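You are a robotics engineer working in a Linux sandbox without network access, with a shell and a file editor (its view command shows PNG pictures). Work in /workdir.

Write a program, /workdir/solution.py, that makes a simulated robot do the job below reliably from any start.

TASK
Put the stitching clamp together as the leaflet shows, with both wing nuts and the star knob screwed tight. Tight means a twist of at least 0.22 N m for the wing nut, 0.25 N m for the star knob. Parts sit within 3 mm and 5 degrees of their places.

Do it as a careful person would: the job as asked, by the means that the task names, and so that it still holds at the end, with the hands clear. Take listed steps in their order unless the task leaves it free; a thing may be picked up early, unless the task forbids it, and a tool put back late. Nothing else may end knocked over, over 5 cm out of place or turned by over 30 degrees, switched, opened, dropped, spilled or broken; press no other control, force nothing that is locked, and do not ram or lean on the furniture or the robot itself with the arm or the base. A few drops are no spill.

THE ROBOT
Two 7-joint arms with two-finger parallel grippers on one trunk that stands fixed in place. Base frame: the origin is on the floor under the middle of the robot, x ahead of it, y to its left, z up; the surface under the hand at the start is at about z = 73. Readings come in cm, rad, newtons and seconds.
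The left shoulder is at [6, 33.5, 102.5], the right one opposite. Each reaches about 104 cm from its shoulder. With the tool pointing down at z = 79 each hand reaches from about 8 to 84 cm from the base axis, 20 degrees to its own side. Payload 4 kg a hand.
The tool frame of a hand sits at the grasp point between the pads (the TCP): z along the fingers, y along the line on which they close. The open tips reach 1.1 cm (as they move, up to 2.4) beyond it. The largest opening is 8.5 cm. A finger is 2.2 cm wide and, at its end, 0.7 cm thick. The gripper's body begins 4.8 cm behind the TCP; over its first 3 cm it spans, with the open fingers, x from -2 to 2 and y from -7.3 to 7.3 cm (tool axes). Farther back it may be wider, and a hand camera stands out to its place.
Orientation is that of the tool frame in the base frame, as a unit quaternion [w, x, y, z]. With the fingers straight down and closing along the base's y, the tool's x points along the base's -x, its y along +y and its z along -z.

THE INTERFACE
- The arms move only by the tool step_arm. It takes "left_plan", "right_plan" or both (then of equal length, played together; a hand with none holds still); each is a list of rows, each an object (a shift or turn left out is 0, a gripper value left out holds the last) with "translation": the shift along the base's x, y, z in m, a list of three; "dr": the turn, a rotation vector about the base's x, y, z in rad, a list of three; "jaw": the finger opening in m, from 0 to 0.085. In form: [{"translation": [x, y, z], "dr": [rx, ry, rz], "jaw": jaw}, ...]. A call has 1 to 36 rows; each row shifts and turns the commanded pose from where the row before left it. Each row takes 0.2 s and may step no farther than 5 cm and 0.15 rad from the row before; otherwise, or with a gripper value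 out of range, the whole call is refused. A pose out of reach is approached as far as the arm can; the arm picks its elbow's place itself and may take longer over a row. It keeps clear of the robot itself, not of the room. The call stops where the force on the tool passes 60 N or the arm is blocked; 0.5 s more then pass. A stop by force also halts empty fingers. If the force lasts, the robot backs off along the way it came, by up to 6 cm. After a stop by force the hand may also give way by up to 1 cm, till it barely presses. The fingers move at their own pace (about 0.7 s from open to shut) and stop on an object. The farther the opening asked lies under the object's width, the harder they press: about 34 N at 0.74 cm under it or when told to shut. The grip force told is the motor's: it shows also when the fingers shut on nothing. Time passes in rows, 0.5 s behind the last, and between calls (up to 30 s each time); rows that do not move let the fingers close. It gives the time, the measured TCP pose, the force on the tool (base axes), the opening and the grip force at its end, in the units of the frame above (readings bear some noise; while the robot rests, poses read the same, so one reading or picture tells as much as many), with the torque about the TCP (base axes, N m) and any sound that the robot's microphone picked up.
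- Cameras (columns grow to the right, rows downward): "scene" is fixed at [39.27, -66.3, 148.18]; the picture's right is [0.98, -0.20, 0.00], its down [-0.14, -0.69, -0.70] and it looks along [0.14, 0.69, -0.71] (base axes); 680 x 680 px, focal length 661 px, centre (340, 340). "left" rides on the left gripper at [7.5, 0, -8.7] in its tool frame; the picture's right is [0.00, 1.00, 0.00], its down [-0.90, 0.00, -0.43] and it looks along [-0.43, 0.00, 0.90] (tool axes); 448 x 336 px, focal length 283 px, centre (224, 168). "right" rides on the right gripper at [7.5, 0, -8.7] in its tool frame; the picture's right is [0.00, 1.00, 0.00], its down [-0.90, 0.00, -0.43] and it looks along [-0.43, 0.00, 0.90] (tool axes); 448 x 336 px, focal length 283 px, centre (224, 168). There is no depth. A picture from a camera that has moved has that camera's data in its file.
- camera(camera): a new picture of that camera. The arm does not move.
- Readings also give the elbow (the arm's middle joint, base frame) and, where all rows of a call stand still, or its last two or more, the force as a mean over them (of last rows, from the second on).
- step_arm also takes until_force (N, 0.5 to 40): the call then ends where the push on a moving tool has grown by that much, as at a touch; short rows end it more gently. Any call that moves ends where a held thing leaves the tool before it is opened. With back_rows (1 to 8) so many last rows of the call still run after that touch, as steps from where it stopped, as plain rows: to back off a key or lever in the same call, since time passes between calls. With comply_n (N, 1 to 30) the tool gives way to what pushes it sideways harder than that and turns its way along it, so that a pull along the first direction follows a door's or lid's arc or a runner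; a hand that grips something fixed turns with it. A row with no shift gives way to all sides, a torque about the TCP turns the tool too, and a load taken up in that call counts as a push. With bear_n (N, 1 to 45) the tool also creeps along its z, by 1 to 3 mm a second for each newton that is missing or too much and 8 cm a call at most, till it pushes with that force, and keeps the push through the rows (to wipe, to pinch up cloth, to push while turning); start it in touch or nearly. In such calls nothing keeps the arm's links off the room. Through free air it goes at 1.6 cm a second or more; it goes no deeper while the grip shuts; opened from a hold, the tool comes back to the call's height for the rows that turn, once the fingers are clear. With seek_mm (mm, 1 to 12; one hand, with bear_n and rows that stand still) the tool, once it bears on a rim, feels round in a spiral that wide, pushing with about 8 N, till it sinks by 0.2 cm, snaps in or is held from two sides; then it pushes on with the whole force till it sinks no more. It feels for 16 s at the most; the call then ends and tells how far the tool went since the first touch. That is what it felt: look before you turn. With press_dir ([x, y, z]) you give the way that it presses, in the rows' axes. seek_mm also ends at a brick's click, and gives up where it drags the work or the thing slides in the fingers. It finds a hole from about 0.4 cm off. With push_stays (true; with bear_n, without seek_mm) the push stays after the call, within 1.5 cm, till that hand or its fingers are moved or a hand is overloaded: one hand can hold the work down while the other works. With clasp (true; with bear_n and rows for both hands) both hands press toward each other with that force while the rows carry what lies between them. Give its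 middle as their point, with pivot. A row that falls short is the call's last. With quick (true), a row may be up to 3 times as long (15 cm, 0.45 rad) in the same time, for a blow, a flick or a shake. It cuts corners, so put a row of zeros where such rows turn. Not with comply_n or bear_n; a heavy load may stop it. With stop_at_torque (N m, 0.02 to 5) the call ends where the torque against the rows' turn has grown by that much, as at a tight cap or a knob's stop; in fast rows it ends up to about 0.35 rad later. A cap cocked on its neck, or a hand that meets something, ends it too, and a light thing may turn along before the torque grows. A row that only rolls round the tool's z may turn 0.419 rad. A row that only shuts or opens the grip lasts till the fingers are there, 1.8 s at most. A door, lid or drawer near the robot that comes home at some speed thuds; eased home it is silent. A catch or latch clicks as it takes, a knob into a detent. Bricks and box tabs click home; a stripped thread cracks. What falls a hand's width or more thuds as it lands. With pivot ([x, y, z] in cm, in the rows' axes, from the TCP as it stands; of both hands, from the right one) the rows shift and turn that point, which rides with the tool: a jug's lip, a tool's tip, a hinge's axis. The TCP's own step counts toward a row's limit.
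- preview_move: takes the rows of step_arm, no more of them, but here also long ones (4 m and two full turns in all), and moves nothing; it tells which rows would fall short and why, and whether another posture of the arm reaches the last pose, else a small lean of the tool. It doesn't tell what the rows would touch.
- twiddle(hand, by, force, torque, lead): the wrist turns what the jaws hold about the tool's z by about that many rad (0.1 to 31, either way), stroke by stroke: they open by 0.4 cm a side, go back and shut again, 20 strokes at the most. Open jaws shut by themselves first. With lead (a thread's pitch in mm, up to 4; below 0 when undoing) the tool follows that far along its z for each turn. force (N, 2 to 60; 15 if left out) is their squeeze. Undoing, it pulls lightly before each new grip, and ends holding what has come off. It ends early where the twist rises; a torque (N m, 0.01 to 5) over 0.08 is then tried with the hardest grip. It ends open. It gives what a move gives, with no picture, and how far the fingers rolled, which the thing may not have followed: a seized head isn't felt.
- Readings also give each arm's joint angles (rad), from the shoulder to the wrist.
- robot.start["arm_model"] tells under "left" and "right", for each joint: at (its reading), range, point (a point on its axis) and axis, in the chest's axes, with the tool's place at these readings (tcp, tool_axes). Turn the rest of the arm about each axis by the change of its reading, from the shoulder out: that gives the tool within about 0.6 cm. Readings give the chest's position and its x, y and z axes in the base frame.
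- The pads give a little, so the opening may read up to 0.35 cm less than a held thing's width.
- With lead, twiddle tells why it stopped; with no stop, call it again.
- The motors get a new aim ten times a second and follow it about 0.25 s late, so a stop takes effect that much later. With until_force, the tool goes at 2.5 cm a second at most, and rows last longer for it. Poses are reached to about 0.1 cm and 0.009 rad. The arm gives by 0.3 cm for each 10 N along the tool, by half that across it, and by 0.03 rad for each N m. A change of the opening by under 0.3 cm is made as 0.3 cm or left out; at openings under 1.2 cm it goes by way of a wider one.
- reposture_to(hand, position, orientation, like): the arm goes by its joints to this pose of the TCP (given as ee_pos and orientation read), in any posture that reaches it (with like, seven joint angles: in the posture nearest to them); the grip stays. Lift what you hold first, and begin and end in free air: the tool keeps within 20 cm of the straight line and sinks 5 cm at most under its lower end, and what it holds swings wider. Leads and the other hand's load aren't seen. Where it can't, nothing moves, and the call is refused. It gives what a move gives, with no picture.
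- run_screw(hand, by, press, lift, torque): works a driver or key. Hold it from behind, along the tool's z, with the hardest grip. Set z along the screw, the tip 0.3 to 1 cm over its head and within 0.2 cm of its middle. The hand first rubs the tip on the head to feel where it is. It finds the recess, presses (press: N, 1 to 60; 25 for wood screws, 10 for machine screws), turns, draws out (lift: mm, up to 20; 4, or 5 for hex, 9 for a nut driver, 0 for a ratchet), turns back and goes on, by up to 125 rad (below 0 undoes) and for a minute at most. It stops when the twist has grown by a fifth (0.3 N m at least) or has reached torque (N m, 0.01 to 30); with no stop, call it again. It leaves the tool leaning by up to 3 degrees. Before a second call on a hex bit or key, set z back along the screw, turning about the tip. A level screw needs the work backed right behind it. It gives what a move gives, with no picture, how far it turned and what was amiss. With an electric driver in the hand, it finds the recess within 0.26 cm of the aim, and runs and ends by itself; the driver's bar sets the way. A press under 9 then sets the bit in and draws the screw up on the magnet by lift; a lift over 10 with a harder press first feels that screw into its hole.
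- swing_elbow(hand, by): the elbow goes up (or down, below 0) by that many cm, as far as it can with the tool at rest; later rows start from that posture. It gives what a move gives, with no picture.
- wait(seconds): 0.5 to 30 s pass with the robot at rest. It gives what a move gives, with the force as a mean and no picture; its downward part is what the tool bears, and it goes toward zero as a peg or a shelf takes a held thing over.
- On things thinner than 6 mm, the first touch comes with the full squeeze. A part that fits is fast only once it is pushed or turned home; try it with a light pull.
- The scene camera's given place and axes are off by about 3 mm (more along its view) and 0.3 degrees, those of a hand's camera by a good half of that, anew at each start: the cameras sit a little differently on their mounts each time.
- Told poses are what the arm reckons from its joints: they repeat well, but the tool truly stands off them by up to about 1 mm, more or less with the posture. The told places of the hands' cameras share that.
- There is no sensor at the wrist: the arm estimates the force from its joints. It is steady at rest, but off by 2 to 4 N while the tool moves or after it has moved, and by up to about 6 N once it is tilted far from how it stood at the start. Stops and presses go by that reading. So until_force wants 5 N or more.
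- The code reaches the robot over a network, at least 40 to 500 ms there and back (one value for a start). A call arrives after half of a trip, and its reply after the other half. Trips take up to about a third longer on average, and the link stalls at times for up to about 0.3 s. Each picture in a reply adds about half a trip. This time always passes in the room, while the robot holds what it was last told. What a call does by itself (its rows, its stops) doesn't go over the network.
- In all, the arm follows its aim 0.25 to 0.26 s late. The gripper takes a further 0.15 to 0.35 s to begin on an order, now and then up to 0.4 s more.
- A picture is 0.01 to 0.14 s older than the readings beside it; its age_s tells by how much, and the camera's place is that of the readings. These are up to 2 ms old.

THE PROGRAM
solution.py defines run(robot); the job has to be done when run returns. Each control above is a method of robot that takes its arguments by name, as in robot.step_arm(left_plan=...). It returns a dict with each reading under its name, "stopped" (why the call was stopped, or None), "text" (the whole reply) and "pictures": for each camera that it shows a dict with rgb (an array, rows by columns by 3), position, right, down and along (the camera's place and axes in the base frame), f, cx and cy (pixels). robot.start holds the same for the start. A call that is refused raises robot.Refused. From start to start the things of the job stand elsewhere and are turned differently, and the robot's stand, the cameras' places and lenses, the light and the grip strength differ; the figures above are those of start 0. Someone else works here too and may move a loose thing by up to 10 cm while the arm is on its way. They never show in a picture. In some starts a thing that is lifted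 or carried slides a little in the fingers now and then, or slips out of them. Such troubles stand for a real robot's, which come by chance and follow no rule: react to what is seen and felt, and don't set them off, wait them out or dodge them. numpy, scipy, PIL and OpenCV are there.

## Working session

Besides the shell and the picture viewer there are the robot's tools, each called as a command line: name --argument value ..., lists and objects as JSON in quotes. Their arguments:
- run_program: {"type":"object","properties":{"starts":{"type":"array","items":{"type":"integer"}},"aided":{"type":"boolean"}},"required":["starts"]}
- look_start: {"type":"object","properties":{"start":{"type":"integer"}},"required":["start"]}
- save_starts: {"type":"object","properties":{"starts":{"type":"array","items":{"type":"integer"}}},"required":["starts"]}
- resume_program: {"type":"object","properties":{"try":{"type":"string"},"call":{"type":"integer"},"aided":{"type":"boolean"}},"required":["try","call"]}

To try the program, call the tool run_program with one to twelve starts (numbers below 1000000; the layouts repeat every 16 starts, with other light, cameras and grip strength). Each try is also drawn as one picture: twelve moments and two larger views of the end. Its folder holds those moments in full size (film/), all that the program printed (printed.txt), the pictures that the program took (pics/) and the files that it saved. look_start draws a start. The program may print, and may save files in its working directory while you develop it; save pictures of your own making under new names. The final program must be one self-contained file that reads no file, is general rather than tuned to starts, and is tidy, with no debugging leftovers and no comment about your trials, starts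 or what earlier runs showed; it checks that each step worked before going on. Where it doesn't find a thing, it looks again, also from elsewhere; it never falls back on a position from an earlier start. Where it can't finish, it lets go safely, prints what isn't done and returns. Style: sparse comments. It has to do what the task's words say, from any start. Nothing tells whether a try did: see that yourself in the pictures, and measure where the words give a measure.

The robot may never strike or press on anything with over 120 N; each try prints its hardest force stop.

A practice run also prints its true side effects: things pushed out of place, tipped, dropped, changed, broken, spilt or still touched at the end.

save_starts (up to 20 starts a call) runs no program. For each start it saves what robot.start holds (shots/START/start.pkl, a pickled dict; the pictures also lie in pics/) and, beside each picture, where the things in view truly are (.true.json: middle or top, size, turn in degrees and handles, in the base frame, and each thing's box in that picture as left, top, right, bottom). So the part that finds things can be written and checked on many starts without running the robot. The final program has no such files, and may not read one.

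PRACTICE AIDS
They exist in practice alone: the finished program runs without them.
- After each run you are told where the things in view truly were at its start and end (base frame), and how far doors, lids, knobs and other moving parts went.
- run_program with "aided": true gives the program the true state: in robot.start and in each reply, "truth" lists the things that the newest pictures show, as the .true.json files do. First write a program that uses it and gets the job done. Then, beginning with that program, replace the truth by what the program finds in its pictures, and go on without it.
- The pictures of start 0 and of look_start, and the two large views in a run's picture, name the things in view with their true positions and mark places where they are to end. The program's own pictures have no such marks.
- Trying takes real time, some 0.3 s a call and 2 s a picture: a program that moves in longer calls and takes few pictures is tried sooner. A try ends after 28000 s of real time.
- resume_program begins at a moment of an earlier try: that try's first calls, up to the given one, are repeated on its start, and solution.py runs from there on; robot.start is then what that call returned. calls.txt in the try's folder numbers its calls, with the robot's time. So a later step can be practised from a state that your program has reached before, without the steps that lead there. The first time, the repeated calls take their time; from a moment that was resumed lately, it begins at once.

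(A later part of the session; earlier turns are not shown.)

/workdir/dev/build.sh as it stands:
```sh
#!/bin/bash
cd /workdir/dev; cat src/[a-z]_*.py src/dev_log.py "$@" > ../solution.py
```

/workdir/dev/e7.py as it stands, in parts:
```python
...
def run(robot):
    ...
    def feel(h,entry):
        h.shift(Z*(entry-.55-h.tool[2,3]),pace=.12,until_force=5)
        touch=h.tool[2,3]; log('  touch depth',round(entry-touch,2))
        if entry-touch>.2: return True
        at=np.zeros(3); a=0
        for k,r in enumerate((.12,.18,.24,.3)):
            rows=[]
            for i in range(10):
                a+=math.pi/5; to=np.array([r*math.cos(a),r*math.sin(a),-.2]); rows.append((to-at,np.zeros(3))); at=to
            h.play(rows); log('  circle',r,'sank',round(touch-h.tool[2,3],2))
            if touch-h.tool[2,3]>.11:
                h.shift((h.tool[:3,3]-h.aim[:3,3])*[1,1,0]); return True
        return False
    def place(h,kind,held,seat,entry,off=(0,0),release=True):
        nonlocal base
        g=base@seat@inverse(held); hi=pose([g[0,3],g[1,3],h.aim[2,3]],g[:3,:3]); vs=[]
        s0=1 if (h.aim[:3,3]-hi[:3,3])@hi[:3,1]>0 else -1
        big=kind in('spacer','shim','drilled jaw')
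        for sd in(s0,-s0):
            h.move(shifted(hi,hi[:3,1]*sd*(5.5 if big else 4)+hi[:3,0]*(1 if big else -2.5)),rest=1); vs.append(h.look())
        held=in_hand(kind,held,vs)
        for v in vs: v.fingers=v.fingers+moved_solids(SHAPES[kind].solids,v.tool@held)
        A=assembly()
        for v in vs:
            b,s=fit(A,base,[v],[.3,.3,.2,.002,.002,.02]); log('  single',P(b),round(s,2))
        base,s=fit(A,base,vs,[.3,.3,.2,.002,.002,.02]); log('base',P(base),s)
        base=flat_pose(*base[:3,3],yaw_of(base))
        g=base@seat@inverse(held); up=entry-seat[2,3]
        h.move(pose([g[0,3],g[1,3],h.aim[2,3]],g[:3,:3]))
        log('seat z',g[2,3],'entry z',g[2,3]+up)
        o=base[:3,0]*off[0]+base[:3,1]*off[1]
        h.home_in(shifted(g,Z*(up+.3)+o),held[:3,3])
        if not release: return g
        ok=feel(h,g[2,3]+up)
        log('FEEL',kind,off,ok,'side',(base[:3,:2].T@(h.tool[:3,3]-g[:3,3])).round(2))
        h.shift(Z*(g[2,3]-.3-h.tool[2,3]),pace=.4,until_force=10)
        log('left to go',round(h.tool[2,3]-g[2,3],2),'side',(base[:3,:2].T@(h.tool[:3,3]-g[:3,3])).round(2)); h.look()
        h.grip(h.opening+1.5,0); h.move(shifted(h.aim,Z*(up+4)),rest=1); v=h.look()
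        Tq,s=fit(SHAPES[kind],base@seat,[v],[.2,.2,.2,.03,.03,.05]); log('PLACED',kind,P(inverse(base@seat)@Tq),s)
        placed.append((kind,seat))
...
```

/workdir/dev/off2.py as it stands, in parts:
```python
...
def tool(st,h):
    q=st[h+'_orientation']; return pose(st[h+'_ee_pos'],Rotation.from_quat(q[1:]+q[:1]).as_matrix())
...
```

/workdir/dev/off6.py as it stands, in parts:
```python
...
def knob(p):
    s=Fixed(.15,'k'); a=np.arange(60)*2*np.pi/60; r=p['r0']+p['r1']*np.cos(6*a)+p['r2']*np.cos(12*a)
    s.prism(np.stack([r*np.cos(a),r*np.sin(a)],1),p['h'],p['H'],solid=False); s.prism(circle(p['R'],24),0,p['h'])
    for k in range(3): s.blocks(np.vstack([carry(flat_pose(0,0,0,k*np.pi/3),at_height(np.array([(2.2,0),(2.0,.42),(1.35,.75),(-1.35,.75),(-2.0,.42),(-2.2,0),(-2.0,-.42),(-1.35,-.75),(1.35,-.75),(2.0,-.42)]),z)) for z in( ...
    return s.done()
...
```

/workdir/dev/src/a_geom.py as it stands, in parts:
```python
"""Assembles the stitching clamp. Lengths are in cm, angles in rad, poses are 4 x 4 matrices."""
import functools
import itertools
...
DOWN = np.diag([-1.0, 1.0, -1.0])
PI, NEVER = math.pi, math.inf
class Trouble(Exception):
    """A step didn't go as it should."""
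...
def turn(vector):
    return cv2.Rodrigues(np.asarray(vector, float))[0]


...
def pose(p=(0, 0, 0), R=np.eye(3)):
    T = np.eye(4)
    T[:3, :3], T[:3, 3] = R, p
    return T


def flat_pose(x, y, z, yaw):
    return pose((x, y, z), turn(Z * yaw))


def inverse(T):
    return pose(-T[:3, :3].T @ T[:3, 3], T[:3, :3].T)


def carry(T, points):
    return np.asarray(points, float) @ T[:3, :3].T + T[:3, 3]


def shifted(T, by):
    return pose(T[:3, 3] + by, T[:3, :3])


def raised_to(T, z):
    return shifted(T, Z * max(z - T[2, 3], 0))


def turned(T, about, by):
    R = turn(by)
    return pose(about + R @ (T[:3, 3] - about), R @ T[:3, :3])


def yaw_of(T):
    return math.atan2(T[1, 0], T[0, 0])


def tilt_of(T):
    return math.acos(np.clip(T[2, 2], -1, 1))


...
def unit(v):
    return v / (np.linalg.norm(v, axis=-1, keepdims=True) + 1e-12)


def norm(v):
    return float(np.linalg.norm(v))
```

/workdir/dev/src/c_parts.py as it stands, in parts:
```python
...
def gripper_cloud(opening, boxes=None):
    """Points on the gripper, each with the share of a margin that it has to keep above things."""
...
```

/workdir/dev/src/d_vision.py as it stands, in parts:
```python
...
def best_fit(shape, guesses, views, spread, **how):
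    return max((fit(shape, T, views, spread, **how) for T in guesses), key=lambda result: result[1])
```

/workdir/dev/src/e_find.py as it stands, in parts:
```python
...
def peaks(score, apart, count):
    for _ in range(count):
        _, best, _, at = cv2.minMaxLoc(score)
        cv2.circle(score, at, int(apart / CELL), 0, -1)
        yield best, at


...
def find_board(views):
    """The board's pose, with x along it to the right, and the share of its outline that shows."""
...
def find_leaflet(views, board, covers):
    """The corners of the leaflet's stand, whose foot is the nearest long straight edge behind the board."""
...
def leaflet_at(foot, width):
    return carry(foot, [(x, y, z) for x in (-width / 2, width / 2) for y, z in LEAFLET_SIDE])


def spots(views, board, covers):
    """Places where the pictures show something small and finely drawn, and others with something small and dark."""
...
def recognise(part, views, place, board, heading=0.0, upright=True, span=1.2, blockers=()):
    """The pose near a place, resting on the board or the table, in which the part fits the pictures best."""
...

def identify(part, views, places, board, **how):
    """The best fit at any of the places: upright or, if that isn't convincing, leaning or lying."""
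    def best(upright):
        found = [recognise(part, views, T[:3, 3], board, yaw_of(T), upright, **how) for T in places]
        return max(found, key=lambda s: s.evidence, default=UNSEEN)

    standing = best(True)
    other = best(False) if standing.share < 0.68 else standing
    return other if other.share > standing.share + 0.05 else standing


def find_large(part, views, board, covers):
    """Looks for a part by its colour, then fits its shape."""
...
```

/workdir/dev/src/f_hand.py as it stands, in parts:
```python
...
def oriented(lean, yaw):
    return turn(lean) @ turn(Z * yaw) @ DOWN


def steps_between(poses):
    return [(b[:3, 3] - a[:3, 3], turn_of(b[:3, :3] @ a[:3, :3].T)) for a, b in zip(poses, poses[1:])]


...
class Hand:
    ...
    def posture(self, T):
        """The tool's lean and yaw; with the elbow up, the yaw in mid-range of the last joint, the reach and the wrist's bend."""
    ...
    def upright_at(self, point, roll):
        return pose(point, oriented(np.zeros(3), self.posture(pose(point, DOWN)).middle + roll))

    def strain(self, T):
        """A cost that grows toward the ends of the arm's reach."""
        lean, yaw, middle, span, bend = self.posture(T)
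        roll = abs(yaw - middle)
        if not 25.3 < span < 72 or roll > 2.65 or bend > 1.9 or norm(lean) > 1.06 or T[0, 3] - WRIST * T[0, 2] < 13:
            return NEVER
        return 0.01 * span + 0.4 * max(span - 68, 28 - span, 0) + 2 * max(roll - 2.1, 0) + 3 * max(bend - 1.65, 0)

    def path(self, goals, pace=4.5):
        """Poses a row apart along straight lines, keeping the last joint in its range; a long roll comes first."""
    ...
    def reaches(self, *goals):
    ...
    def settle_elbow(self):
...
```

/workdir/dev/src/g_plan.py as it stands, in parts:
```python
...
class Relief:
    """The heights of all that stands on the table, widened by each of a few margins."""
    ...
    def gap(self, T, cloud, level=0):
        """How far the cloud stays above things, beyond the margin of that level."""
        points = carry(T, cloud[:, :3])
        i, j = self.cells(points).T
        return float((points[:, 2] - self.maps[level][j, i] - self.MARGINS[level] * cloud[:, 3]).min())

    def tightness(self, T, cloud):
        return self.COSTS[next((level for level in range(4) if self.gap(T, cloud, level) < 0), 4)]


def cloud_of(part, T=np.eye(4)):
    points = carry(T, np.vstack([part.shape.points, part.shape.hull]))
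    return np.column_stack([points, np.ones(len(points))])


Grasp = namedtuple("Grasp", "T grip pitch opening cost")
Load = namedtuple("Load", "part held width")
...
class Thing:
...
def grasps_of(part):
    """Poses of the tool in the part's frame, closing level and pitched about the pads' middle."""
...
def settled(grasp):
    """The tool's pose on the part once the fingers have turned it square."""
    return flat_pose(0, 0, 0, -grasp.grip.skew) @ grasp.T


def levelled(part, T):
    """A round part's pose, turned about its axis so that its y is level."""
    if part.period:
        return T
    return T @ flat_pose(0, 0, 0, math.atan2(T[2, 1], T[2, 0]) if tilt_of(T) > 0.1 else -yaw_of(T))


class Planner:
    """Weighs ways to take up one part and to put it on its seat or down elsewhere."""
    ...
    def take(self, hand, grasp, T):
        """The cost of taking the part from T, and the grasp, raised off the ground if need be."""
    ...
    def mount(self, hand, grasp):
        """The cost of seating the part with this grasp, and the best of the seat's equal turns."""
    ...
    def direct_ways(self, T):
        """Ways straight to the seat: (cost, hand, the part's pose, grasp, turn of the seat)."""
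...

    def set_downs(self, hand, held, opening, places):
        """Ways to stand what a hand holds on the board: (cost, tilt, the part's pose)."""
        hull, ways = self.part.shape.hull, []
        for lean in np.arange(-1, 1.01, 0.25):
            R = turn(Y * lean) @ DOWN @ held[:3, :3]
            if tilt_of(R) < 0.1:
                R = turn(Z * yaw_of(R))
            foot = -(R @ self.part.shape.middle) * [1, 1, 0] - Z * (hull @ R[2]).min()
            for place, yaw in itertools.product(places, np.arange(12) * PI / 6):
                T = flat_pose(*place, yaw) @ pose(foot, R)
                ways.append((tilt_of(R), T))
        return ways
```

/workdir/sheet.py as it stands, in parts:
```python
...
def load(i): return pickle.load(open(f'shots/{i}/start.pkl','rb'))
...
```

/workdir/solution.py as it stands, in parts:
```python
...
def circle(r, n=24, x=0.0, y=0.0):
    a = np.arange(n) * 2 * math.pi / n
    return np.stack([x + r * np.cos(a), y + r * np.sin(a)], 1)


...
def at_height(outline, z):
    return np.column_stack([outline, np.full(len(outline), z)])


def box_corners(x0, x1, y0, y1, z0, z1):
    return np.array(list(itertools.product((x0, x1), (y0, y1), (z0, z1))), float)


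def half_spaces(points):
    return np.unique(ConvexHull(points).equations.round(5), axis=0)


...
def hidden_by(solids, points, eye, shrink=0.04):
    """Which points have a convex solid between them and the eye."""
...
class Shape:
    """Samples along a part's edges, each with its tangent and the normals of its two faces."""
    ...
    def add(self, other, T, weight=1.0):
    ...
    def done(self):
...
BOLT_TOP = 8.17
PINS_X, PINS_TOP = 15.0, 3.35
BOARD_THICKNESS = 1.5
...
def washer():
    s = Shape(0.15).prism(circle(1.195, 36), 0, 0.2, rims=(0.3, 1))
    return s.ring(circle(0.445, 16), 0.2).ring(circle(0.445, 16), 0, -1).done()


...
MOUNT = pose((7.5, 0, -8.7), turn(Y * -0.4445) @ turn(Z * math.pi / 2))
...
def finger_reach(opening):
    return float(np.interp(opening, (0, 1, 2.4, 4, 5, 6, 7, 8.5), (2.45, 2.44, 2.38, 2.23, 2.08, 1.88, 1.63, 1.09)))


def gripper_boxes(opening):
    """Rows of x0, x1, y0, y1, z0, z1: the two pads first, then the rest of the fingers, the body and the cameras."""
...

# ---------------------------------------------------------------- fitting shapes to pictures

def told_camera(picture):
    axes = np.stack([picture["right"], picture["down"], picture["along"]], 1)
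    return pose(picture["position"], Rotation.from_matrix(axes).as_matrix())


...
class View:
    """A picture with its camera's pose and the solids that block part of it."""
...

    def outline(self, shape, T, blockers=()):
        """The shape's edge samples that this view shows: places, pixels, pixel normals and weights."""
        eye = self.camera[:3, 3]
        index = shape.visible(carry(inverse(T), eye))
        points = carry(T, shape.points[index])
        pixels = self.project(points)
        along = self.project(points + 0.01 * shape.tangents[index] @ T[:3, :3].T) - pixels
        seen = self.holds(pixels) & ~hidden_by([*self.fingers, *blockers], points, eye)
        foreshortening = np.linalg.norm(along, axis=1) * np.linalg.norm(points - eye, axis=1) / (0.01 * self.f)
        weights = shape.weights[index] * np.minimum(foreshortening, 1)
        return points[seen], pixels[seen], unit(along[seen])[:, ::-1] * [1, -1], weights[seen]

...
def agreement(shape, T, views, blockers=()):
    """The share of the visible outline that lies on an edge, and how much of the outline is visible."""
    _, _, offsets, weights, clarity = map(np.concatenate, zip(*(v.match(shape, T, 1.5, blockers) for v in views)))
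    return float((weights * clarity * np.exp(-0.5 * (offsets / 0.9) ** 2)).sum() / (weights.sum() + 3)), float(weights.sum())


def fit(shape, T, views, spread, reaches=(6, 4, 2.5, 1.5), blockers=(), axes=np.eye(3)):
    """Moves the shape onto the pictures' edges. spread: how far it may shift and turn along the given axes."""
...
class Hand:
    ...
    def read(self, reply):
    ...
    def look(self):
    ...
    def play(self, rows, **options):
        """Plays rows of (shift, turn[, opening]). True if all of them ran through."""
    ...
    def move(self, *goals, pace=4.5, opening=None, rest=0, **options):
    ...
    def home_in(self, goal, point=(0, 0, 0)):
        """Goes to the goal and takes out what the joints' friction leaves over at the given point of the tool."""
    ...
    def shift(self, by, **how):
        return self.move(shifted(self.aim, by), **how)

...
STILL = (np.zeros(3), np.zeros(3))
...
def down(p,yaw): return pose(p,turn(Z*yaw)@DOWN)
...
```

```bash
cd /workdir/dev; python3 - <<'EOF'
p='/workdir/dev/src/g_plan.py'; s=open(p).read()
a=s.index('    def set_downs')
s=s[:a]+'''    def set_downs(self, hand, grasp, lean):
        """Ways to stand the part on the board with the tool at this lean: (cost, the part's pose)."""
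        shape, grasp = self.part.shape, grasp._replace(T=settled(grasp))
        R = turn(Y * lean) @ DOWN @ grasp.T[:3, :3].T
        foot = pose(-(R @ shape.middle) * [1, 1, 0] - Z * (shape.hull @ R[2]).min(), R)
        outline = cloud_of(self.part)[::5] * [1, 1, 1, 0]
        for place, yaw in itertools.product(self.relief.open_places, np.arange(12) * PI / 6):
            T = flat_pose(*place, BOARD_TOP, yaw) @ foot
            cost = self.take(hand, grasp, T)[0]
            if cost < NEVER:
                yield cost + self.relief.tightness(shifted(T, Z * 0.1), outline), T

    def relay_ways(self, thing):
        """Ways to put the part down where it can be taken to its seat, or at least be stood up: (cost, hand, pose, grasp, new pose)."""
        def tipping(tilt):
            if tilt < (0.52 if self.part is NUT else 0.27):
                return 16 * tilt
            return 15 + 8 * (tilt if thing.relays else abs(tilt - tilt_of(thing.T)))

        def onward(T):
            options = mountable if tilt_of(T) < 0.52 else righting
            T = flat_pose(*T[:3, 3], yaw_of(T)) if options is mountable else T
            key = (T.round(1) + 0.0).tobytes()
            if key not in self.known:
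                self.known[key] = min([40] + [cost + self.take(hand, grasp, T)[0] for cost, hand, grasp in options])
            return self.known[key]

        plain = [(hand, grasp) for hand in self.hands for grasp in grasps_of(self.part) if grasp.opening > grasp.grip.width + 1.5]
        mountable = sorted(((self.mount(*one)[0], *one) for one in plain), key=lambda one: one[0])[:16]
        righting = [(3 * abs(grasp.pitch), hand, grasp) for hand, grasp in plain if 0.5 < abs(grasp.pitch) < 1.3 and not grasp.grip.skew]
        takes = sorted(self.takes(thing.T), key=lambda one: one[0] + tipping(max(abs(one[1].pitch) - 0.75, 0)))
        ways = []
        for cost, grasp, hand, start in takes[:10]:
            leans = {float(np.clip(grasp.pitch, -most, most)) for most in (1.0, 0.75, 0.5)}
            if abs(grasp.pitch) > 1:
                leans.add(float(np.clip(grasp.pitch - math.copysign(tilt_of(start), grasp.pitch), -1, 1)))
            downs = [(more + tipping(tilt_of(T)) + 0.5 * abs(lean) + onward(T), T)
                     for lean in leans for more, T in self.set_downs(hand, grasp, lean)]
            ways += [(cost + more, hand, start, grasp, T) for more, T in sorted(downs, key=lambda one: one[0])[:2]]
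        return sorted((way for way in ways if way[0] < NEVER), key=lambda way: way[0])
'''
s=s.replace('''        return self.COSTS[next((level for level in range(4) if self.gap(T, cloud, level) < 0), 4)]
''','''        return self.COSTS[next((level for level in range(4) if self.gap(T, cloud, level) < 0), 4)]

    @functools.cached_property
    def open_places(self):
        room = cv2.distanceTransform(np.uint8(np.abs(self.maps[0] - BOARD_TOP) < 0.1), cv2.DIST_L2, 5) * CELL
        y, x = np.indices(room.shape) * CELL + self.ORIGIN[::-1, None, None]
        score = (np.minimum(room, 7) + 3 - 0.06 * np.hypot(x - 47, y)) * (room > 2.5)
        return [np.array(at) * CELL + self.ORIGIN for best, at in peaks(score, 7, 7) if best > 0]
''')
open(p,'w').write(s)
EOF
cat > src/h_room.py <<'EOF'


# ---------------------------------------------------------------- knowing the table and moving over it

class Workplace:
    """Where the board, the leaflet, the clamp and the loose parts are."""

    def __init__(self, robot):
        self.hands = [Hand(robot, name) for name in ("left", "right")]
        self.board = find_board([View(p, told_camera(p)) for p in robot.start["pictures"].values()])[0]
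        self.leaflet, self.base, self.holder = None, None, None
        self.things, self.fitted, self.clamp = [], [], BOLTED_JAW

    def add_to_clamp(self, part, seat):
        self.fitted.append((part, seat))
        self.things = [t for t in self.things if norm(t.T[:3, 3] - (self.base @ seat)[:3, 3]) > 2]
        shape = Shape(BOLTED_JAW.shape.step).add(BOLTED_JAW.shape, np.eye(4))
        for one, T in self.fitted:
            shape.add(one.shape, T, 0.3)
        face = DRILLED_JAW.face._replace(height=6.9) if part is DRILLED_JAW else self.clamp.face
        self.clamp = replace(BOLTED_JAW, shape=shape.done(), face=face)

    def bodies(self, without=None):
        bodies = [body for t in self.things if t is not without for body in t.part.shape.at(t.T)]
        if self.leaflet is not None:
            bodies += [self.leaflet, *BOARD.at(self.board), *(carry(self.board, corners) for corners in FIXTURES)]
        if self.base is not None:
            bodies += self.clamp.shape.at(self.base)
        if self.holder:
            bodies += [carry(self.holder.tool, box_corners(*box)) for box in gripper_boxes(self.holder.opening)]
        return bodies

    def blockers(self, point, without=None):
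        return [half_spaces(body) for body in self.bodies(without)
                if body[:, 2].max() > point[2] - 0.6 and norm(point - np.clip(point, body.min(0), body.max(0))) < 7]

    def travel(self, hand, goal, opening=None):
        """Up, across and down, no higher than need be."""
        relief, start = Relief(self.bodies()), hand.aim
        cloud = gripper_cloud(min(math.ceil(max(hand.opening, opening or 0)), WIDEST)) * [1, 1, 1, 0] + [0, 0, 0, 1]
        if hand.load:
            cloud = np.vstack([cloud, cloud_of(hand.load.part, hand.load.held)])

        def clear(T):
            return (24.8 < hand.posture(T).span < 72.8 and relief.gap(T, cloud, 2) > 0
                    and carry(T, cloud[:, :3])[:, 2].min() > BOARD_TOP + 4)

        homeward = pose(hand.shoulder + 42 * unit((start[:3, 3] - hand.shoulder) * [1, 1, 0]) - 8 * Z, start[:3, :3])
        for via, rise in itertools.product(((), (homeward,)), (0, 1.5, 3, 5, 7, 10, 14, 19, 25)):
            height = min(start[2, 3], goal[2, 3]) + rise
            stops = [raised_to(T, height) for T in (start, *via, goal)]
            if all(clear(T) for T in hand.path(stops, 2.0) if T[2, 3] > height - 0.01):
                return hand.go(*stops, goal, opening=opening)
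        raise Trouble(f"the {hand.name} arm has no clear way")

    def park(self, hand):
        if not hand.parked:
            self.travel(hand, hand.upright_at((28, 52 * hand.side, 98), -1.5 * hand.side), WIDEST)
            hand.settle_elbow()
            hand.parked = True

    def use(self, hand):
        for other in self.hands:
            if other is not hand and other is not self.holder:
                self.park(other)

    def viewpoints(self, hand, point, height, relief, blockers):
        outward = unit((point - hand.shoulder) * [1, 1, 0])
        for (out, up), roll in itertools.product(((0, 0), (-4, 0), (4, 0), (-8, 0), (0, 5), (8, 5), (-13, 2)), np.arange(-6, 7) * 0.4):
            T = hand.upright_at(point + outward * out + Z * (height + up), roll)
            camera = T @ hand.mount
            x, y, z = carry(inverse(camera), point)
            if abs(x) < 0.5 * z and -0.42 * z < y < 0.25 * z and not hidden_by(blockers, point[None], camera[:3, 3])[0]:
                cost = hand.strain(T) + relief.tightness(T, gripper_cloud(WIDEST)) + 0.1 * (abs(out) + up) + 0.4 * hand.parked
                if cost < NEVER:
                    yield cost + 0.05 * abs(roll - hand.roll), roll, T, camera[:3, 3]

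    def look_round(self, point, height=10.5, count=3, hands=None, without=None):
        """Close views of a point from several sides."""
        relief, blockers, plans = Relief(self.bodies()), self.blockers(point, without), []
        for hand in hands or self.hands:
            options, chosen, total = list(self.viewpoints(hand, point, height, relief, blockers)), [], 0
            while options and len(chosen) < count:
                costs = [cost - 0.35 * min([11] + [norm(eye - c[3]) for c in chosen]) for cost, _, _, eye in options]
                total += min(costs)
                chosen.append(options[int(np.argmin(costs))])
            if chosen:
                plans.append((total, hand, sorted(chosen, key=lambda c: c[1], reverse=hand.roll > 0)))
        for _, hand, chosen in sorted(plans, key=lambda plan: plan[0]):
            self.use(hand)
            views = [self.look_from(hand, T) for _, _, T, _ in chosen]
            if any(views):
                return [view for view in views if view]
        raise Trouble("no camera can be brought near")

    def look_from(self, hand, T):
        try:
            self.travel(hand, T, None if hand.load else WIDEST)
        except Trouble as trouble:
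            log("  no look:", trouble)  #DEV
            if not hand.load:
                return None
            raise
        return hand.look()

    def overview(self, ahead):
        """Pictures of the whole board with the cameras looking straight down."""
        views = []
        x, y = (46, 0) if self.board is None else self.board[:2, 3]
        for hand in self.hands:
            self.use(hand)
            R = oriented(X * -hand.side * 0.4445, hand.side * PI / 2)
            for forward, out, z in ((-3, 35, 104), (4, 21, 104), (-3, 7, 104), (-3, 18, 118)):
                T = pose(np.array([x + forward + ahead, y + hand.side * out, z]) - R @ MOUNT[:3, 3], R)
                if hand.strain(T) < NEVER and Relief(self.bodies()).gap(T, gripper_cloud(WIDEST), 3) > 0:
                    views.append(self.look_from(hand, T))
        return [view for view in views if view]

    def missing(self):
        """The parts that are neither on the clamp nor known on the table."""
        needed = [part for part, _ in STEPS[len(self.fitted):]]
        return [part for part in dict.fromkeys(needed) if needed.count(part) > sum(t.part is part for t in self.things)]

    def survey(self, ahead=0.0):
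        """Finds the board, the leaflet, the clamp and the loose parts anew."""
        views = self.overview(ahead)
        board, share = find_board(views) if views else (None, 0)
        if share < 0.4:
            raise Trouble("the board isn't found")
        self.board, self.things = board, []
        base = find_large(self.clamp, views, board, [])
        log("SURVEY board", P(board), round(share, 2), "base", base.T is not None and P(base.T), round(base.share, 2))  #DEV
        covers = self.clamp.shape.at(base.T) if base.share > 0.5 else []
        for part in (DRILLED_JAW, SPACER, SHIM, PAD):
            if part in self.missing():
                found = find_large(part, views, board, covers)
                log("  ", part.name, found.T is not None and P(found.T), round(found.share, 2))  #DEV
                if found.share > 0.55:
                    self.things.append(Thing(part, found.T))
                    covers += part.shape.at(found.T)
        leaflet = find_leaflet(views, board, covers + BOARD.at(board))
        log("   leaflet", None if leaflet is None else carry(inverse(board), leaflet)[[0, 4], :2].round(1).tolist())  #DEV
        self.leaflet = leaflet_at(board @ flat_pose(0, 17.5, -BOARD_THICKNESS, 0), 110) if leaflet is None else leaflet
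        if base.share < 0.5:
            raise Trouble("the bolted jaw isn't found")
        self.base = flat_pose(*base.T[:3, 3], yaw_of(base.T))
        self.find_small(views, *spots(views, board, covers + [self.leaflet] + [carry(board, f) for f in FIXTURES[:5]]))

    def find_small(self, views, fine, dark):
        """Takes the parts that the overview shows plainly, then looks closely at the other spots."""
        def taken(place, apart):
            return any(norm((t.middle() - place)[:2]) < apart for t in self.things if not t.part.face)

        places = {part: dark if part is KNOB else fine for part in self.missing() if not part.face}
        found = [(recognise(part, views, place, self.board), part) for part in places for place in places[part]]
        for (T, share, _), part in sorted(found, key=lambda one: -one[0].evidence):
            if share > 0.66 and part in self.missing() and not taken(T[:3, 3], 2.2):
                self.things.append(Thing(part, T))
                log("  ", part.name, P(T), round(share, 2))  #DEV
        for spots_of_a_kind in (dark[:3], fine):
            tried = []
            for place in spots_of_a_kind:
                parts = [part for part in self.missing() if places.get(part) is fine] if spots_of_a_kind is fine else [KNOB]
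                on_fixture = any(norm((carry(self.board, f.mean(0)) - place)[:2]) < 1.2 for f in FIXTURES) and WASHER not in parts
                if (set(parts) & set(self.missing()) and len(tried) < 6 and not on_fixture and not taken(place, 3.0)
                        and all(norm(place - other) > 2.5 for other in tried)):
                    tried.append(place)
                    self.examine(place, parts)

    def examine(self, place, parts):
        try:
            views = self.look_round(place + 0.5 * Z)
        except Trouble:
            return
        how = {"span": 1.5, "blockers": self.blockers(place)}
        found = [(recognise(part, views, place, self.board, **how), part) for part in parts]
        if max(one.share for one, _ in found) < 0.66:
            found = [(identify(part, views, [pose(place)], self.board, **how), part) for part in parts]
        log("   examine", place.round(1), [(p.name, f.T is not None and P(f.T), round(f.share, 2), round(f.evidence, 1)) for f, p in found])  #DEV
        best, part = max(found, key=lambda one: one[0].share + 0.01 * one[0].evidence)
        if best.share > 0.53:
            self.things.append(Thing(part, best.T))

    def inspect(self, thing):
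        """Finds a loose part's exact pose from close by; gives the views."""
        part, middle = thing.part, thing.middle()
        views = self.look_round(middle, 10 + 0.2 * np.ptp(part.shape.hull[:, 0]), without=thing)
        blockers = self.blockers(middle, thing)
        T, share = fit(part.shape, thing.T, views, LEVEL if tilt_of(thing.T) < 0.03 else LEANING, blockers=blockers)
        log("  inspect", part.name, P(T), round(share, 2))  #DEV
        if share < 0.68:
            other = identify(part, views, [pose(middle, T[:3, :3])], self.board, span=2.0, blockers=blockers)
            T, share = other[:2] if other.share > share else (T, share)
            log("  identify", part.name, P(T), round(share, 2))  #DEV
        if share < 0.53:
            raise Trouble(f"the {part.name} isn't where it was")
        thing.T = levelled(part, T)
        return views

    def refit_base(self, views):
        shape, spread = self.clamp.shape, (0.3, 0.3, 0.2, 0.002, 0.002, 0.02)
        base, share = fit(shape, self.base, views, spread)
        if share < 0.7:
            guesses = [self.base @ flat_pose(x, y, 0, yaw) for x, y, yaw in itertools.product((-1, 0, 1), (-0.7, 0, 0.7), (-0.04, 0, 0.04))]
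            base, share = best_fit(shape, guesses, views, spread)
        log("  base", P(base), round(share, 2))  #DEV
        if share < 0.5:
            raise Trouble("the bolted jaw isn't where it was")
        self.base = flat_pose(*base[:3, 3], yaw_of(base))
EOF
cat > src/i_job.py <<'EOF'


# ---------------------------------------------------------------- the job

TIGHT, TWIST_GUARD = 0.42, 0.45


def entry_height(part, seat):
    """How far above its seat a part first meets the pins or bolts."""
    return (PINS_TOP if part is PAD else BOLT_TOP) - seat[2, 3]


class Job(Workplace):
    def first_in_reach(self, ways, part, end_of):
        for _, hand, start, grasp, end in ways[:8]:
            self.use(hand)
            tools = (start @ grasp.T, end_of(end) @ settled(grasp))
            if hand.reaches(*(T for tool in tools for T in (shifted(tool, Z * 7), tool, shifted(tool, Z * 7)))):
                log("  way", part.name, round(_, 1), hand.name, "pitch", grasp.pitch, grasp.grip, grasp.opening, P(end_of(end)))  #DEV
                return hand, start, grasp, end
        return None

    def fetch(self, thing, seat):
        """Takes a part so that it can go on its seat, if need be after putting it down elsewhere."""
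        part = thing.part
        for _ in range(5):
            views = self.inspect(thing)
            planner = Planner(self.hands, part, Relief(self.bodies(thing)), self.base @ seat)
            way = self.first_in_reach(planner.direct_ways(thing.T), part, lambda yaw: planner.seat @ flat_pose(0, 0, 0, yaw))
            if way:
                hand, thing.T, grasp, yaw = way
                self.pick(hand, thing, grasp, views)
                return hand, seat @ flat_pose(0, 0, 0, yaw)
            way = self.first_in_reach(planner.relay_ways(thing), part, lambda T: T)
            if not way:
                break
            hand, thing.T, grasp, place = way
            self.pick(hand, thing, grasp, views)
            self.put_down(hand, place)
            thing = self.things[-1] = replace(self.things[-1], relays=thing.relays + 1)
        raise Trouble(f"the {part.name} can't be taken")

    def pick(self, hand, thing, grasp, views):
        part, grip = thing.part, grasp.grip
        back = pose(-Z * (2.5 + finger_reach(grip.width) - carry(inverse(grasp.T), part.shape.hull * [abs(grasp.pitch) < 0.1 or not part.face, 1, 1])[:, 2].min()))
        self.travel(hand, thing.T @ grasp.T @ back, grasp.opening)
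        last, blockers = hand.look(), self.blockers(thing.middle(), thing)
        spread = np.multiply(LEVEL if tilt_of(thing.T) < 0.03 else LEANING, (1, 1, 1, 1, 1, part.period > 0))
        thing.T, _ = fit(part.shape, thing.T, [*views, last], spread, (3, 2, 1.5), blockers)
        share, length = agreement(part.shape, thing.T, [last], blockers)
        log("  last look", P(thing.T), round(share, 2), round(length))  #DEV
        if share < 0.35 and length > 12:
            raise Trouble(f"the {part.name} has been moved")
        goal = thing.T @ grasp.T
        hand.go(goal @ back @ pose(2 * Z))
        if not hand.move(goal, pace=1, until_force=10) and norm(hand.tool[:3, 3] - goal[:3, 3]) > 0.35:
            raise Trouble(f"the fingers met something beside the {part.name}")
        hand.grip(0)
        if abs(hand.opening - grip.width) > 0.25:
            raise Trouble(f"the fingers didn't close on the {part.name}")
        held = inverse(hand.tool) @ thing.T @ flat_pose(0, 0, 0, grip.skew)
        hand.load = Load(part, shifted(held, -Y * held[1, 3]), hand.opening)
        self.things.remove(thing)
        hand.go(shifted(hand.aim, Z), pace=0.5)

    def let_go(self, hand, rise=6.0):
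        hand.load = None
        hand.grip(hand.opening + 1.2)
        hand.shift(Z * rise)

    def put_down(self, hand, place):
        part, held, _ = hand.load
        goal = place @ inverse(held)
        self.travel(hand, shifted(goal, Z * 1.5))
        hand.move(shifted(goal, Z * -0.5), pace=0.25, until_force=5)
        if hand.tool[2, 3] > goal[2, 3] + 1:
            raise Trouble(f"the {part.name} can't be put down there")
        hand.shift(Z * 0.1)
        self.let_go(hand)
        self.things.append(Thing(part, flat_pose(*place[:3, 3], yaw_of(place)) if tilt_of(place) < 0.52 else place))

    def in_hand(self, hand, view):
        """Where the part sits between the fingers, which it may have slid in."""
        part, held, _ = hand.load
        how = {"axes": view.tool[:3, :3], "reaches": (3, 2, 1.5)}
        T, share = fit(part.shape, view.tool @ held, [view], (0.05, 0.02, 0.01, 0.005, 0.005, 0.03), **how)
        pads = Z * (finger_reach(hand.opening) - 1)
        guesses = [view.tool @ shifted(turned(held, pads, Y * pitch), (x, 0, z))
                   for x, z, pitch in itertools.product((-0.6, -0.3, 0, 0.3, 0.6), (0, 0.3, 0.6), (-0.12, 0, 0.12))]
        slid, better = best_fit(part.shape, guesses, [view], (0.2, 0.02, 0.15, 0.005, 0.04, 0.03), **how)
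        log("  held", P(inverse(held) @ inverse(view.tool) @ T), round(share, 2), "slid", P(inverse(held) @ inverse(view.tool) @ slid), round(better, 2))  #DEV
        return inverse(view.tool) @ (slid if better > share + 0.1 else T)

    def sight(self, hand, seat):
        """Looks past the held part at the clamp from two sides; gives the tool's pose with the part on its seat."""
        part, held, _ = hand.load
        goal, relief, views, seen = self.base @ seat @ inverse(held), Relief(self.bodies()), [], []
        hover = shifted(goal, Z * (max(entry_height(part, seat), 2) + 1.5 - part.shape.hull[:, 2].min()))
        aside, ahead = (7, 1) if part.face and part is not PAD else (4, -2.5)
        nearer = math.copysign(1, (hand.aim - hover)[:3, 3] @ hover[:3, 1])
        for sign in (nearer, -nearer):
            options = [shifted(hover, (hover[:3, 1] * sign * aside * share + hover[:3, 0] * ahead) * [1, 1, 0]) for share in (1, 0.6, 0.2)]
            for T in [*options, hover]:
                if T is hover or hand.strain(T) + relief.tightness(T, gripper_cloud(round(hand.opening))) < 3:
                    views.append(self.look_from(hand, T))
                    seen.append(self.in_hand(hand, views[-1]))
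                    break
        gone = (seen[0] - seen[1])[:3, 3]
        held = shifted(seen[1], gone / 2) if norm(gone) < 0.1 else seen[1]
        hand.load = hand.load._replace(held=held)
        for view in views:
            view.fingers = view.fingers + [half_spaces(body) for body in part.shape.at(view.tool @ held)]
        self.refit_base(views)
        return self.base @ seat @ inverse(held)

    def feel_in(self, hand, entry, enough):
        """Lowers the part onto the pins or bolts, rubbing it round in widening circles till it sinks."""
        hand.shift(Z * (entry - 0.55 - hand.tool[2, 3]), pace=0.12, until_force=5)
        touch, at = hand.tool[2, 3], np.zeros(3)
        log("  touch depth", round(entry - touch, 2))  #DEV
        if entry - touch > enough:
            return True
        for radius in (0.12, 0.18, 0.24, 0.3):
            ring = at_height(circle(radius, 10), -0.2)
            hand.play([(step, STILL[1]) for step in np.diff([at, *ring], axis=0)])
            at = ring[-1]
            log("  circle", radius, "sank", round(touch - hand.tool[2, 3], 2))  #DEV
            if touch - hand.tool[2, 3] > 0.11:
                hand.shift((hand.tool - hand.aim)[:3, 3] * [1, 1, 0])
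                return True
        return False

    def put_on(self, hand, seat):
        part = hand.load.part
        entry = entry_height(part, seat)
        for _ in range(3):
            goal = self.sight(hand, seat)
            hover = shifted(goal, Z * (entry + 1.3 - part.shape.hull[:, 2].min()))
            self.travel(hand, hover)
            hand.home_in(shifted(goal, Z * (entry + 0.3)), hand.load.held[:3, 3])
            if self.feel_in(hand, goal[2, 3] + entry, 0.13 if part.threaded else 0.2):
                if part.threaded:
                    self.start_thread(hand)
                elif hand.tool[2, 3] > goal[2, 3] + 0.1:
                    hand.move(pose([*hand.aim[:2, 3], goal[2, 3] - 0.3], hand.aim[:3, :3]), pace=0.4, until_force=10)
                log("  left to go", round(hand.tool[2, 3] - goal[2, 3], 2))  #DEV
                if part.threaded or hand.tool[2, 3] < goal[2, 3] + 0.25 - min(part.grips[0].tips, 0):
                    return self.let_go(hand, entry + 4.5)
            hand.go(raised_to(hand.aim, hover[2, 3]), pace=1.5)
        raise Trouble(f"the {part.name} doesn't go on")

    def start_thread(self, hand):
        hand.shift(Z * -0.15)
        axis = (hand.aim @ hand.load.held)[:3, 3]
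        poses = [shifted(turned(hand.aim, axis, -Z * a), -Z * a * THREAD_PITCH / (2 * PI)) for a in np.linspace(0, Planner.SCREW_START, 29)]
        hand.play(steps_between(poses), stop_at_torque=TWIST_GUARD)

    def find_on_seat(self, part, seat, views):
        """The part's pose on its pins or bolt, in the bolted jaw's frame; None if it isn't there."""
        heights = np.append(np.arange(0, entry_height(part, seat), 0.4 if part.threaded else 1), entry_height(part, seat))
        yaws = np.arange(0, part.period, 0.26) if part.threaded else (0,)
        blockers = [half_spaces(body) for body in self.clamp.shape.at(self.base)]
        guesses = [self.base @ seat @ flat_pose(0, 0, z, yaw) for z in heights for yaw in yaws]
        spread = (0.1, 0.1, 0.2, 0.01, 0.01, 0.2 if part.threaded else 0.03)
        T, share = best_fit(part.shape, guesses, views, spread, reaches=(4, 2.5, 1.5), blockers=blockers)
        T = inverse(self.base) @ T
        log("  on seat", part.name, P(inverse(seat) @ T), round(share, 2))  #DEV
        return T if share > 0.5 and T[2, 3] > seat[2, 3] - 0.25 else None

    def look_at_seat(self, part, seat, hands=None):
        views = self.look_round(carry(self.base @ seat, Z * part.shape.hull[:, 2].max()), 9, 2, hands)
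        self.refit_base(views)
        return self.find_on_seat(part, seat, views)

    def hold_clamp(self, seat):
        """One hand grips an end of the clamp; gives the other hand, which is to turn the nut or knob."""
        relief, ways = Relief(self.bodies()), []
        for (holder, turner), (end, x, z), lean in itertools.product((self.hands, self.hands[::-1]), ((1, 13.5, 6.6), (-1, -12, 7)), (0.7, 0.5)):
            hold = self.base @ pose((x, 0, z), oriented(Y * end * lean, PI * (end < 0)))
            sweep = [turner.upright_at(carry(self.base @ seat, 3 * Z), roll) for roll in (-1.6, -0.8, 0, 0.8, 1.6)]
            cost = max(turner.strain(T) + relief.tightness(shifted(T, Z), gripper_cloud(5)) for T in sweep)
            crossed = (hold[1, 3] - sweep[0][1, 3]) * holder.side < 0
            if abs(x - seat[0, 3]) > 15:
                ways.append((cost + holder.strain(hold) + relief.tightness(hold, gripper_cloud(7)) - lean + 10 * crossed, holder, turner, hold))
        for cost, holder, turner, hold in sorted(ways, key=lambda way: way[0]):
            log("  hold", holder.name, round(cost, 1))  #DEV
            if cost < NEVER:
                self.use(holder)
                if holder.reaches(shifted(hold, 6 * Z), hold):
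                    self.travel(holder, shifted(hold, 6 * Z), 7.0)
                    holder.move(hold, pace=1, until_force=10)
                    holder.grip(0)
                    if abs(holder.opening - 5) > 0.3:
                        raise Trouble("the clamp isn't gripped")
                    self.holder = holder
                    return turner
        raise Trouble("the clamp can't be held")

    def screw_home(self, hand, part, T, seat):
        """Turns the nut or knob by half turns, and gently once it bears. True if it ends tight."""
        grip, wide = part.grips[0], 2 * part.shape.hull[:, 0].max() + 0.85
        above = grip.tips + 0.25 + finger_reach(grip.width)
        point, lowest = carry(self.base, [seat[0, 3], 0, T[2, 3] + above]), self.base[2, 3] + seat[2, 3] + above
        end = hand.posture(pose(point, DOWN)).middle - PI / 2
        start = pose(point, oriented(np.zeros(3), end + PI - (end + PI - yaw_of(self.base @ T)) % part.period))

        def roll(angle, sink=0.0):
            count = math.ceil(abs(angle) / 0.41)
            return [(-Z * sink / count, hand.aim[:3, 2] * angle / count)] * count

        self.travel(hand, shifted(start, 3 * Z), wide)
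        hand.home_in(shifted(start, 2.5 * Z))
        if not hand.shift(-2.5 * Z, pace=1, until_force=10) and hand.tool[2, 3] > point[2] + 0.3:
            raise Trouble(f"the fingers met the {part.name}")
        hand.grip(0)
        to_go, press, twists = (T[2, 3] - seat[2, 3]) / THREAD_PITCH * 2 * PI + 6 * PI, 0.12, None
        while to_go > 0:
            if hand.posture(hand.aim).yaw < end + 0.06:
                hand.play([(*STILL, wide)] + roll(-PI) + [(*STILL, 0)])
            if not grip.width - 0.4 < hand.opening < wide - 0.3:
                raise Trouble(f"the {part.name} isn't gripped")
            angle = min(hand.posture(hand.aim).yaw - end, PI if twists is None else 0.13)
            sink = np.clip(hand.aim[2, 3] - lowest, 0, angle * THREAD_PITCH / (2 * PI) + press)
            to_go, press = to_go - angle, 0
            if twists is None:
                through = hand.play(roll(angle, sink), stop_at_torque=TWIST_GUARD)
                if through and hand.torque - np.median([0, *hand.idle_torques]) < 0.25:
                    hand.idle_torques.append(hand.torque)
                else:
                    twists = []
                continue
            hand.play(roll(angle) + [STILL])
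            twists.append(hand.torque - np.median([0, *hand.idle_torques]))
            log("  twist", round(twists[-1], 2), round(np.mean(twists[-4:]), 2), hand.opening)  #DEV
            if len(twists) > 3 and np.mean(twists[-4:]) > TIGHT:
                return True
            if len(twists) > 5 and np.mean(twists[-6:]) < 0.05:
                twists = None
        return False

    def tighten(self, part, seat):
        """Gives the nut's or knob's pose once it is tight on its washer."""
        hand, tight = self.hold_clamp(seat), False
        for _ in range(4):
            T = self.look_at_seat(part, seat, [hand])
            if T is None:
                raise Trouble(f"the {part.name} isn't on its bolt")
            if tight and T[2, 3] < seat[2, 3] + 0.25:
                self.free_hands()
                return T
            tight = self.screw_home(hand, part, T, seat)
            self.let_go(hand)
        raise Trouble(f"the {part.name} doesn't come tight")

    def free_hands(self):
        """Puts down what is held, lets go of the clamp and takes both hands away."""
        for hand in sorted(self.hands, key=lambda h: h is self.holder):
            if hand.load:
                self.unload(hand)
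            elif not hand.parked and hand.opening < WIDEST - 0.5:
                self.let_go(hand)
            if hand is self.holder:
                self.holder = None
            self.park(hand)

    def unload(self, hand):
        part, held, width = hand.load
        planner = Planner(self.hands, part, Relief(self.bodies()), self.base)
        grasp = Grasp(inverse(held), part.grips[0]._replace(width=round(width, 1), spare=1), 0, round(width + 1.5), 0)
        pitch = math.atan2(held[0, 2], -held[2, 2])
        ways = sorted(planner.set_downs(hand, grasp, float(np.clip(pitch, -0.75, 0.75))), key=lambda way: way[0])
        for _, place in ways[:30:10]:
            try:
                return self.put_down(hand, place)
            except Trouble:
                if not hand.load:
                    return None
        hand.shift(-15 * Z, pace=0.5, until_force=5)
        return self.let_go(hand)

    def carry_out(self, part, seat, attempt):
        T = None
        if attempt and self.base is not None:
            self.free_hands()
            with contextlib.suppress(Trouble):
                T = self.look_at_seat(part, seat)
        if T is None:
            if attempt or part in self.missing():
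                self.survey((0, 0, 7, -7, 4, 0)[attempt])
            things = [thing for thing in self.things if thing.part is part]
        else:
            self.things.append(Thing(part, self.base @ T))
            things = [] if part.threaded or sits_on(seat, T, part) else self.things[-1:]
        if T is None or things:
            if not things:
                raise Trouble(f"the {part.name} isn't found")
            hand, turned_seat = self.fetch(things[attempt // 2 % len(things)], seat)
            self.put_on(hand, turned_seat)
            if not part.threaded and not sits_on(seat, self.look_at_seat(part, seat), part):
                raise Trouble(f"the {part.name} doesn't sit on its place")
        self.add_to_clamp(part, self.tighten(part, seat) if part.threaded else seat)


def sits_on(seat, T, part):
    if T is None:
        return False
    off = inverse(seat) @ T
    return norm(off[:3, 3]) < 0.28 and tilt_of(off) < 0.08 and (not part.period or abs(yaw_of(off)) < 0.08)


def run(robot):
    job = Job(robot)
    for part, seat in STEPS:
        for attempt in range(6):
            try:
                log("STEP", part.name, attempt)  #DEV
                job.carry_out(part, seat, attempt)
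                break
            except (Trouble, robot.Refused) as trouble:
                print(f"{part.name}: {trouble}")
                log("TROUBLE", trouble)  #DEV
        else:
            print("Not done:", ", ".join(part.name for part, _ in STEPS[len(job.fitted):]))
            break
    with contextlib.suppress(Trouble):
        job.free_hands()
    log("END", len(job.fitted), "real", round(time.time() - T0))  #DEV
EOF
sed -i 's/^import functools/import contextlib\nimport functools/' src/a_geom.py
cat > src/dev_log.py <<'EOF'


import pickle, time
np.set_printoptions(precision=3, suppress=True, linewidth=220, legacy="1.25")
LOG = open("log.txt", "w")
KEPT = []
T0 = time.time()
def log(*a):
    print(*a, file=LOG, flush=True)
def P(T):
    return f"[{T[0,3]:.2f} {T[1,3]:.2f} {T[2,3]:.2f} y{math.degrees(yaw_of(T)):.1f} t{math.degrees(tilt_of(T)):.1f}]"
def log_move(h, rows, options):
    r = h.reply; n = h.name; p = h.posture(h.tool)
    extra = {k: v for k, v in r.items() if not k.startswith(("left", "right", "chest", "stopped")) and k not in ("text", "pictures", "truth", "clock", "stopped")}
    log(f"      {r['clock']:.1f} {n[0]} n{len(rows)} {h.tool[:3,3].round(2)} e{(h.tool[:3,3]-h.aim[:3,3]).round(2)} roll {h.roll:.2f}/{p.yaw-p.middle:.2f} q6 {r[n+'_joint angles'][5]:.2f}/{p.bend:.2f} ez{r[n+'_elbow'][2]:.0f} w{h.opening} {r[n+'_finger_force']} F{np.round(r[n+'_force'],1)} Tz{h.torque}", options or "", (h.stopped or "")[:75], extra or "")
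def keep(view, h=None):
    d = dict(rgb=view.rgb, f=view.f, hand=h.name if h else None, camera=view.camera, tool=getattr(view, "tool", None), opening=h.opening if h else None, held=h.load.held if h.load else None, part=h.load.part.name if h.load else None)
    view.number = len(KEPT); KEPT.append(0)
    with open("views.pkl", "ab") as f:
        pickle.dump(d, f)
    log(f"      view {view.number}")
EOF
python3 -c "import numpy; print(numpy.__version__)"; ./build.sh; python3 -m pyflakes ../solution.py 2>/dev/null; python3 -c "import ast;ast.parse(open('/workdir/solution.py').read())"; wc ../solution.py
```

```text
2.3.5
 1592 10095 80623 ../solution.py
```

```bash
cd /workdir; ls; ls dev dev/src runs; wc -l dev/src/*; cat dev/build.sh
```

```text
dev
mont.py
pics
runs
sheet.py
shots
solution.py
start0
v
dev:
base0.py
build.sh
e2.py
e3.py
e4.py
e5.py
e6.py
e7.py
e8.py
e9.py
lib.py
mount_left.pkl
mount_right.pkl
off1.py
off10.py
off11.py
off12.py
off2.py
off3.py
off4.py
off5.py
off6.py
off7.py
off8.py
off9.py
off_fit.py
src
src_old
t1.py
t2.py
t3.py
t4.py
t5.py
t6.py
t7.py
util.py

dev/src:
a_geom.py
b_shape.py
c_parts.py
d_vision.py
dev_log.py
e_find.py
f_hand.py
g_plan.py
h_room.py
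i_job.py

runs:
002_start2
003_start2
004_start2
005_start2
006_start2
006_start4
007_start2
007_start4
007_start7
008_start4
009_start16
009_start17
009_start18
009_start19
009_start20
009_start21
009_start22
009_start23
009_start24
009_start25
009_start26
009_start27
010_start28
010_start29
010_start30
010_start31
011_start4
012_start4
013_start4
   81 dev/src/a_geom.py
  110 dev/src/b_shape.py
  163 dev/src/c_parts.py
  157 dev/src/d_vision.py
   21 dev/src/dev_log.py
  177 dev/src/e_find.py
  162 dev/src/f_hand.py
  185 dev/src/g_plan.py
  209 dev/src/h_room.py
  327 dev/src/i_job.py
 1592 total
#!/bin/bash
cd /workdir/dev; cat src/[a-z]_*.py src/dev_log.py "$@" > ../solution.py
```

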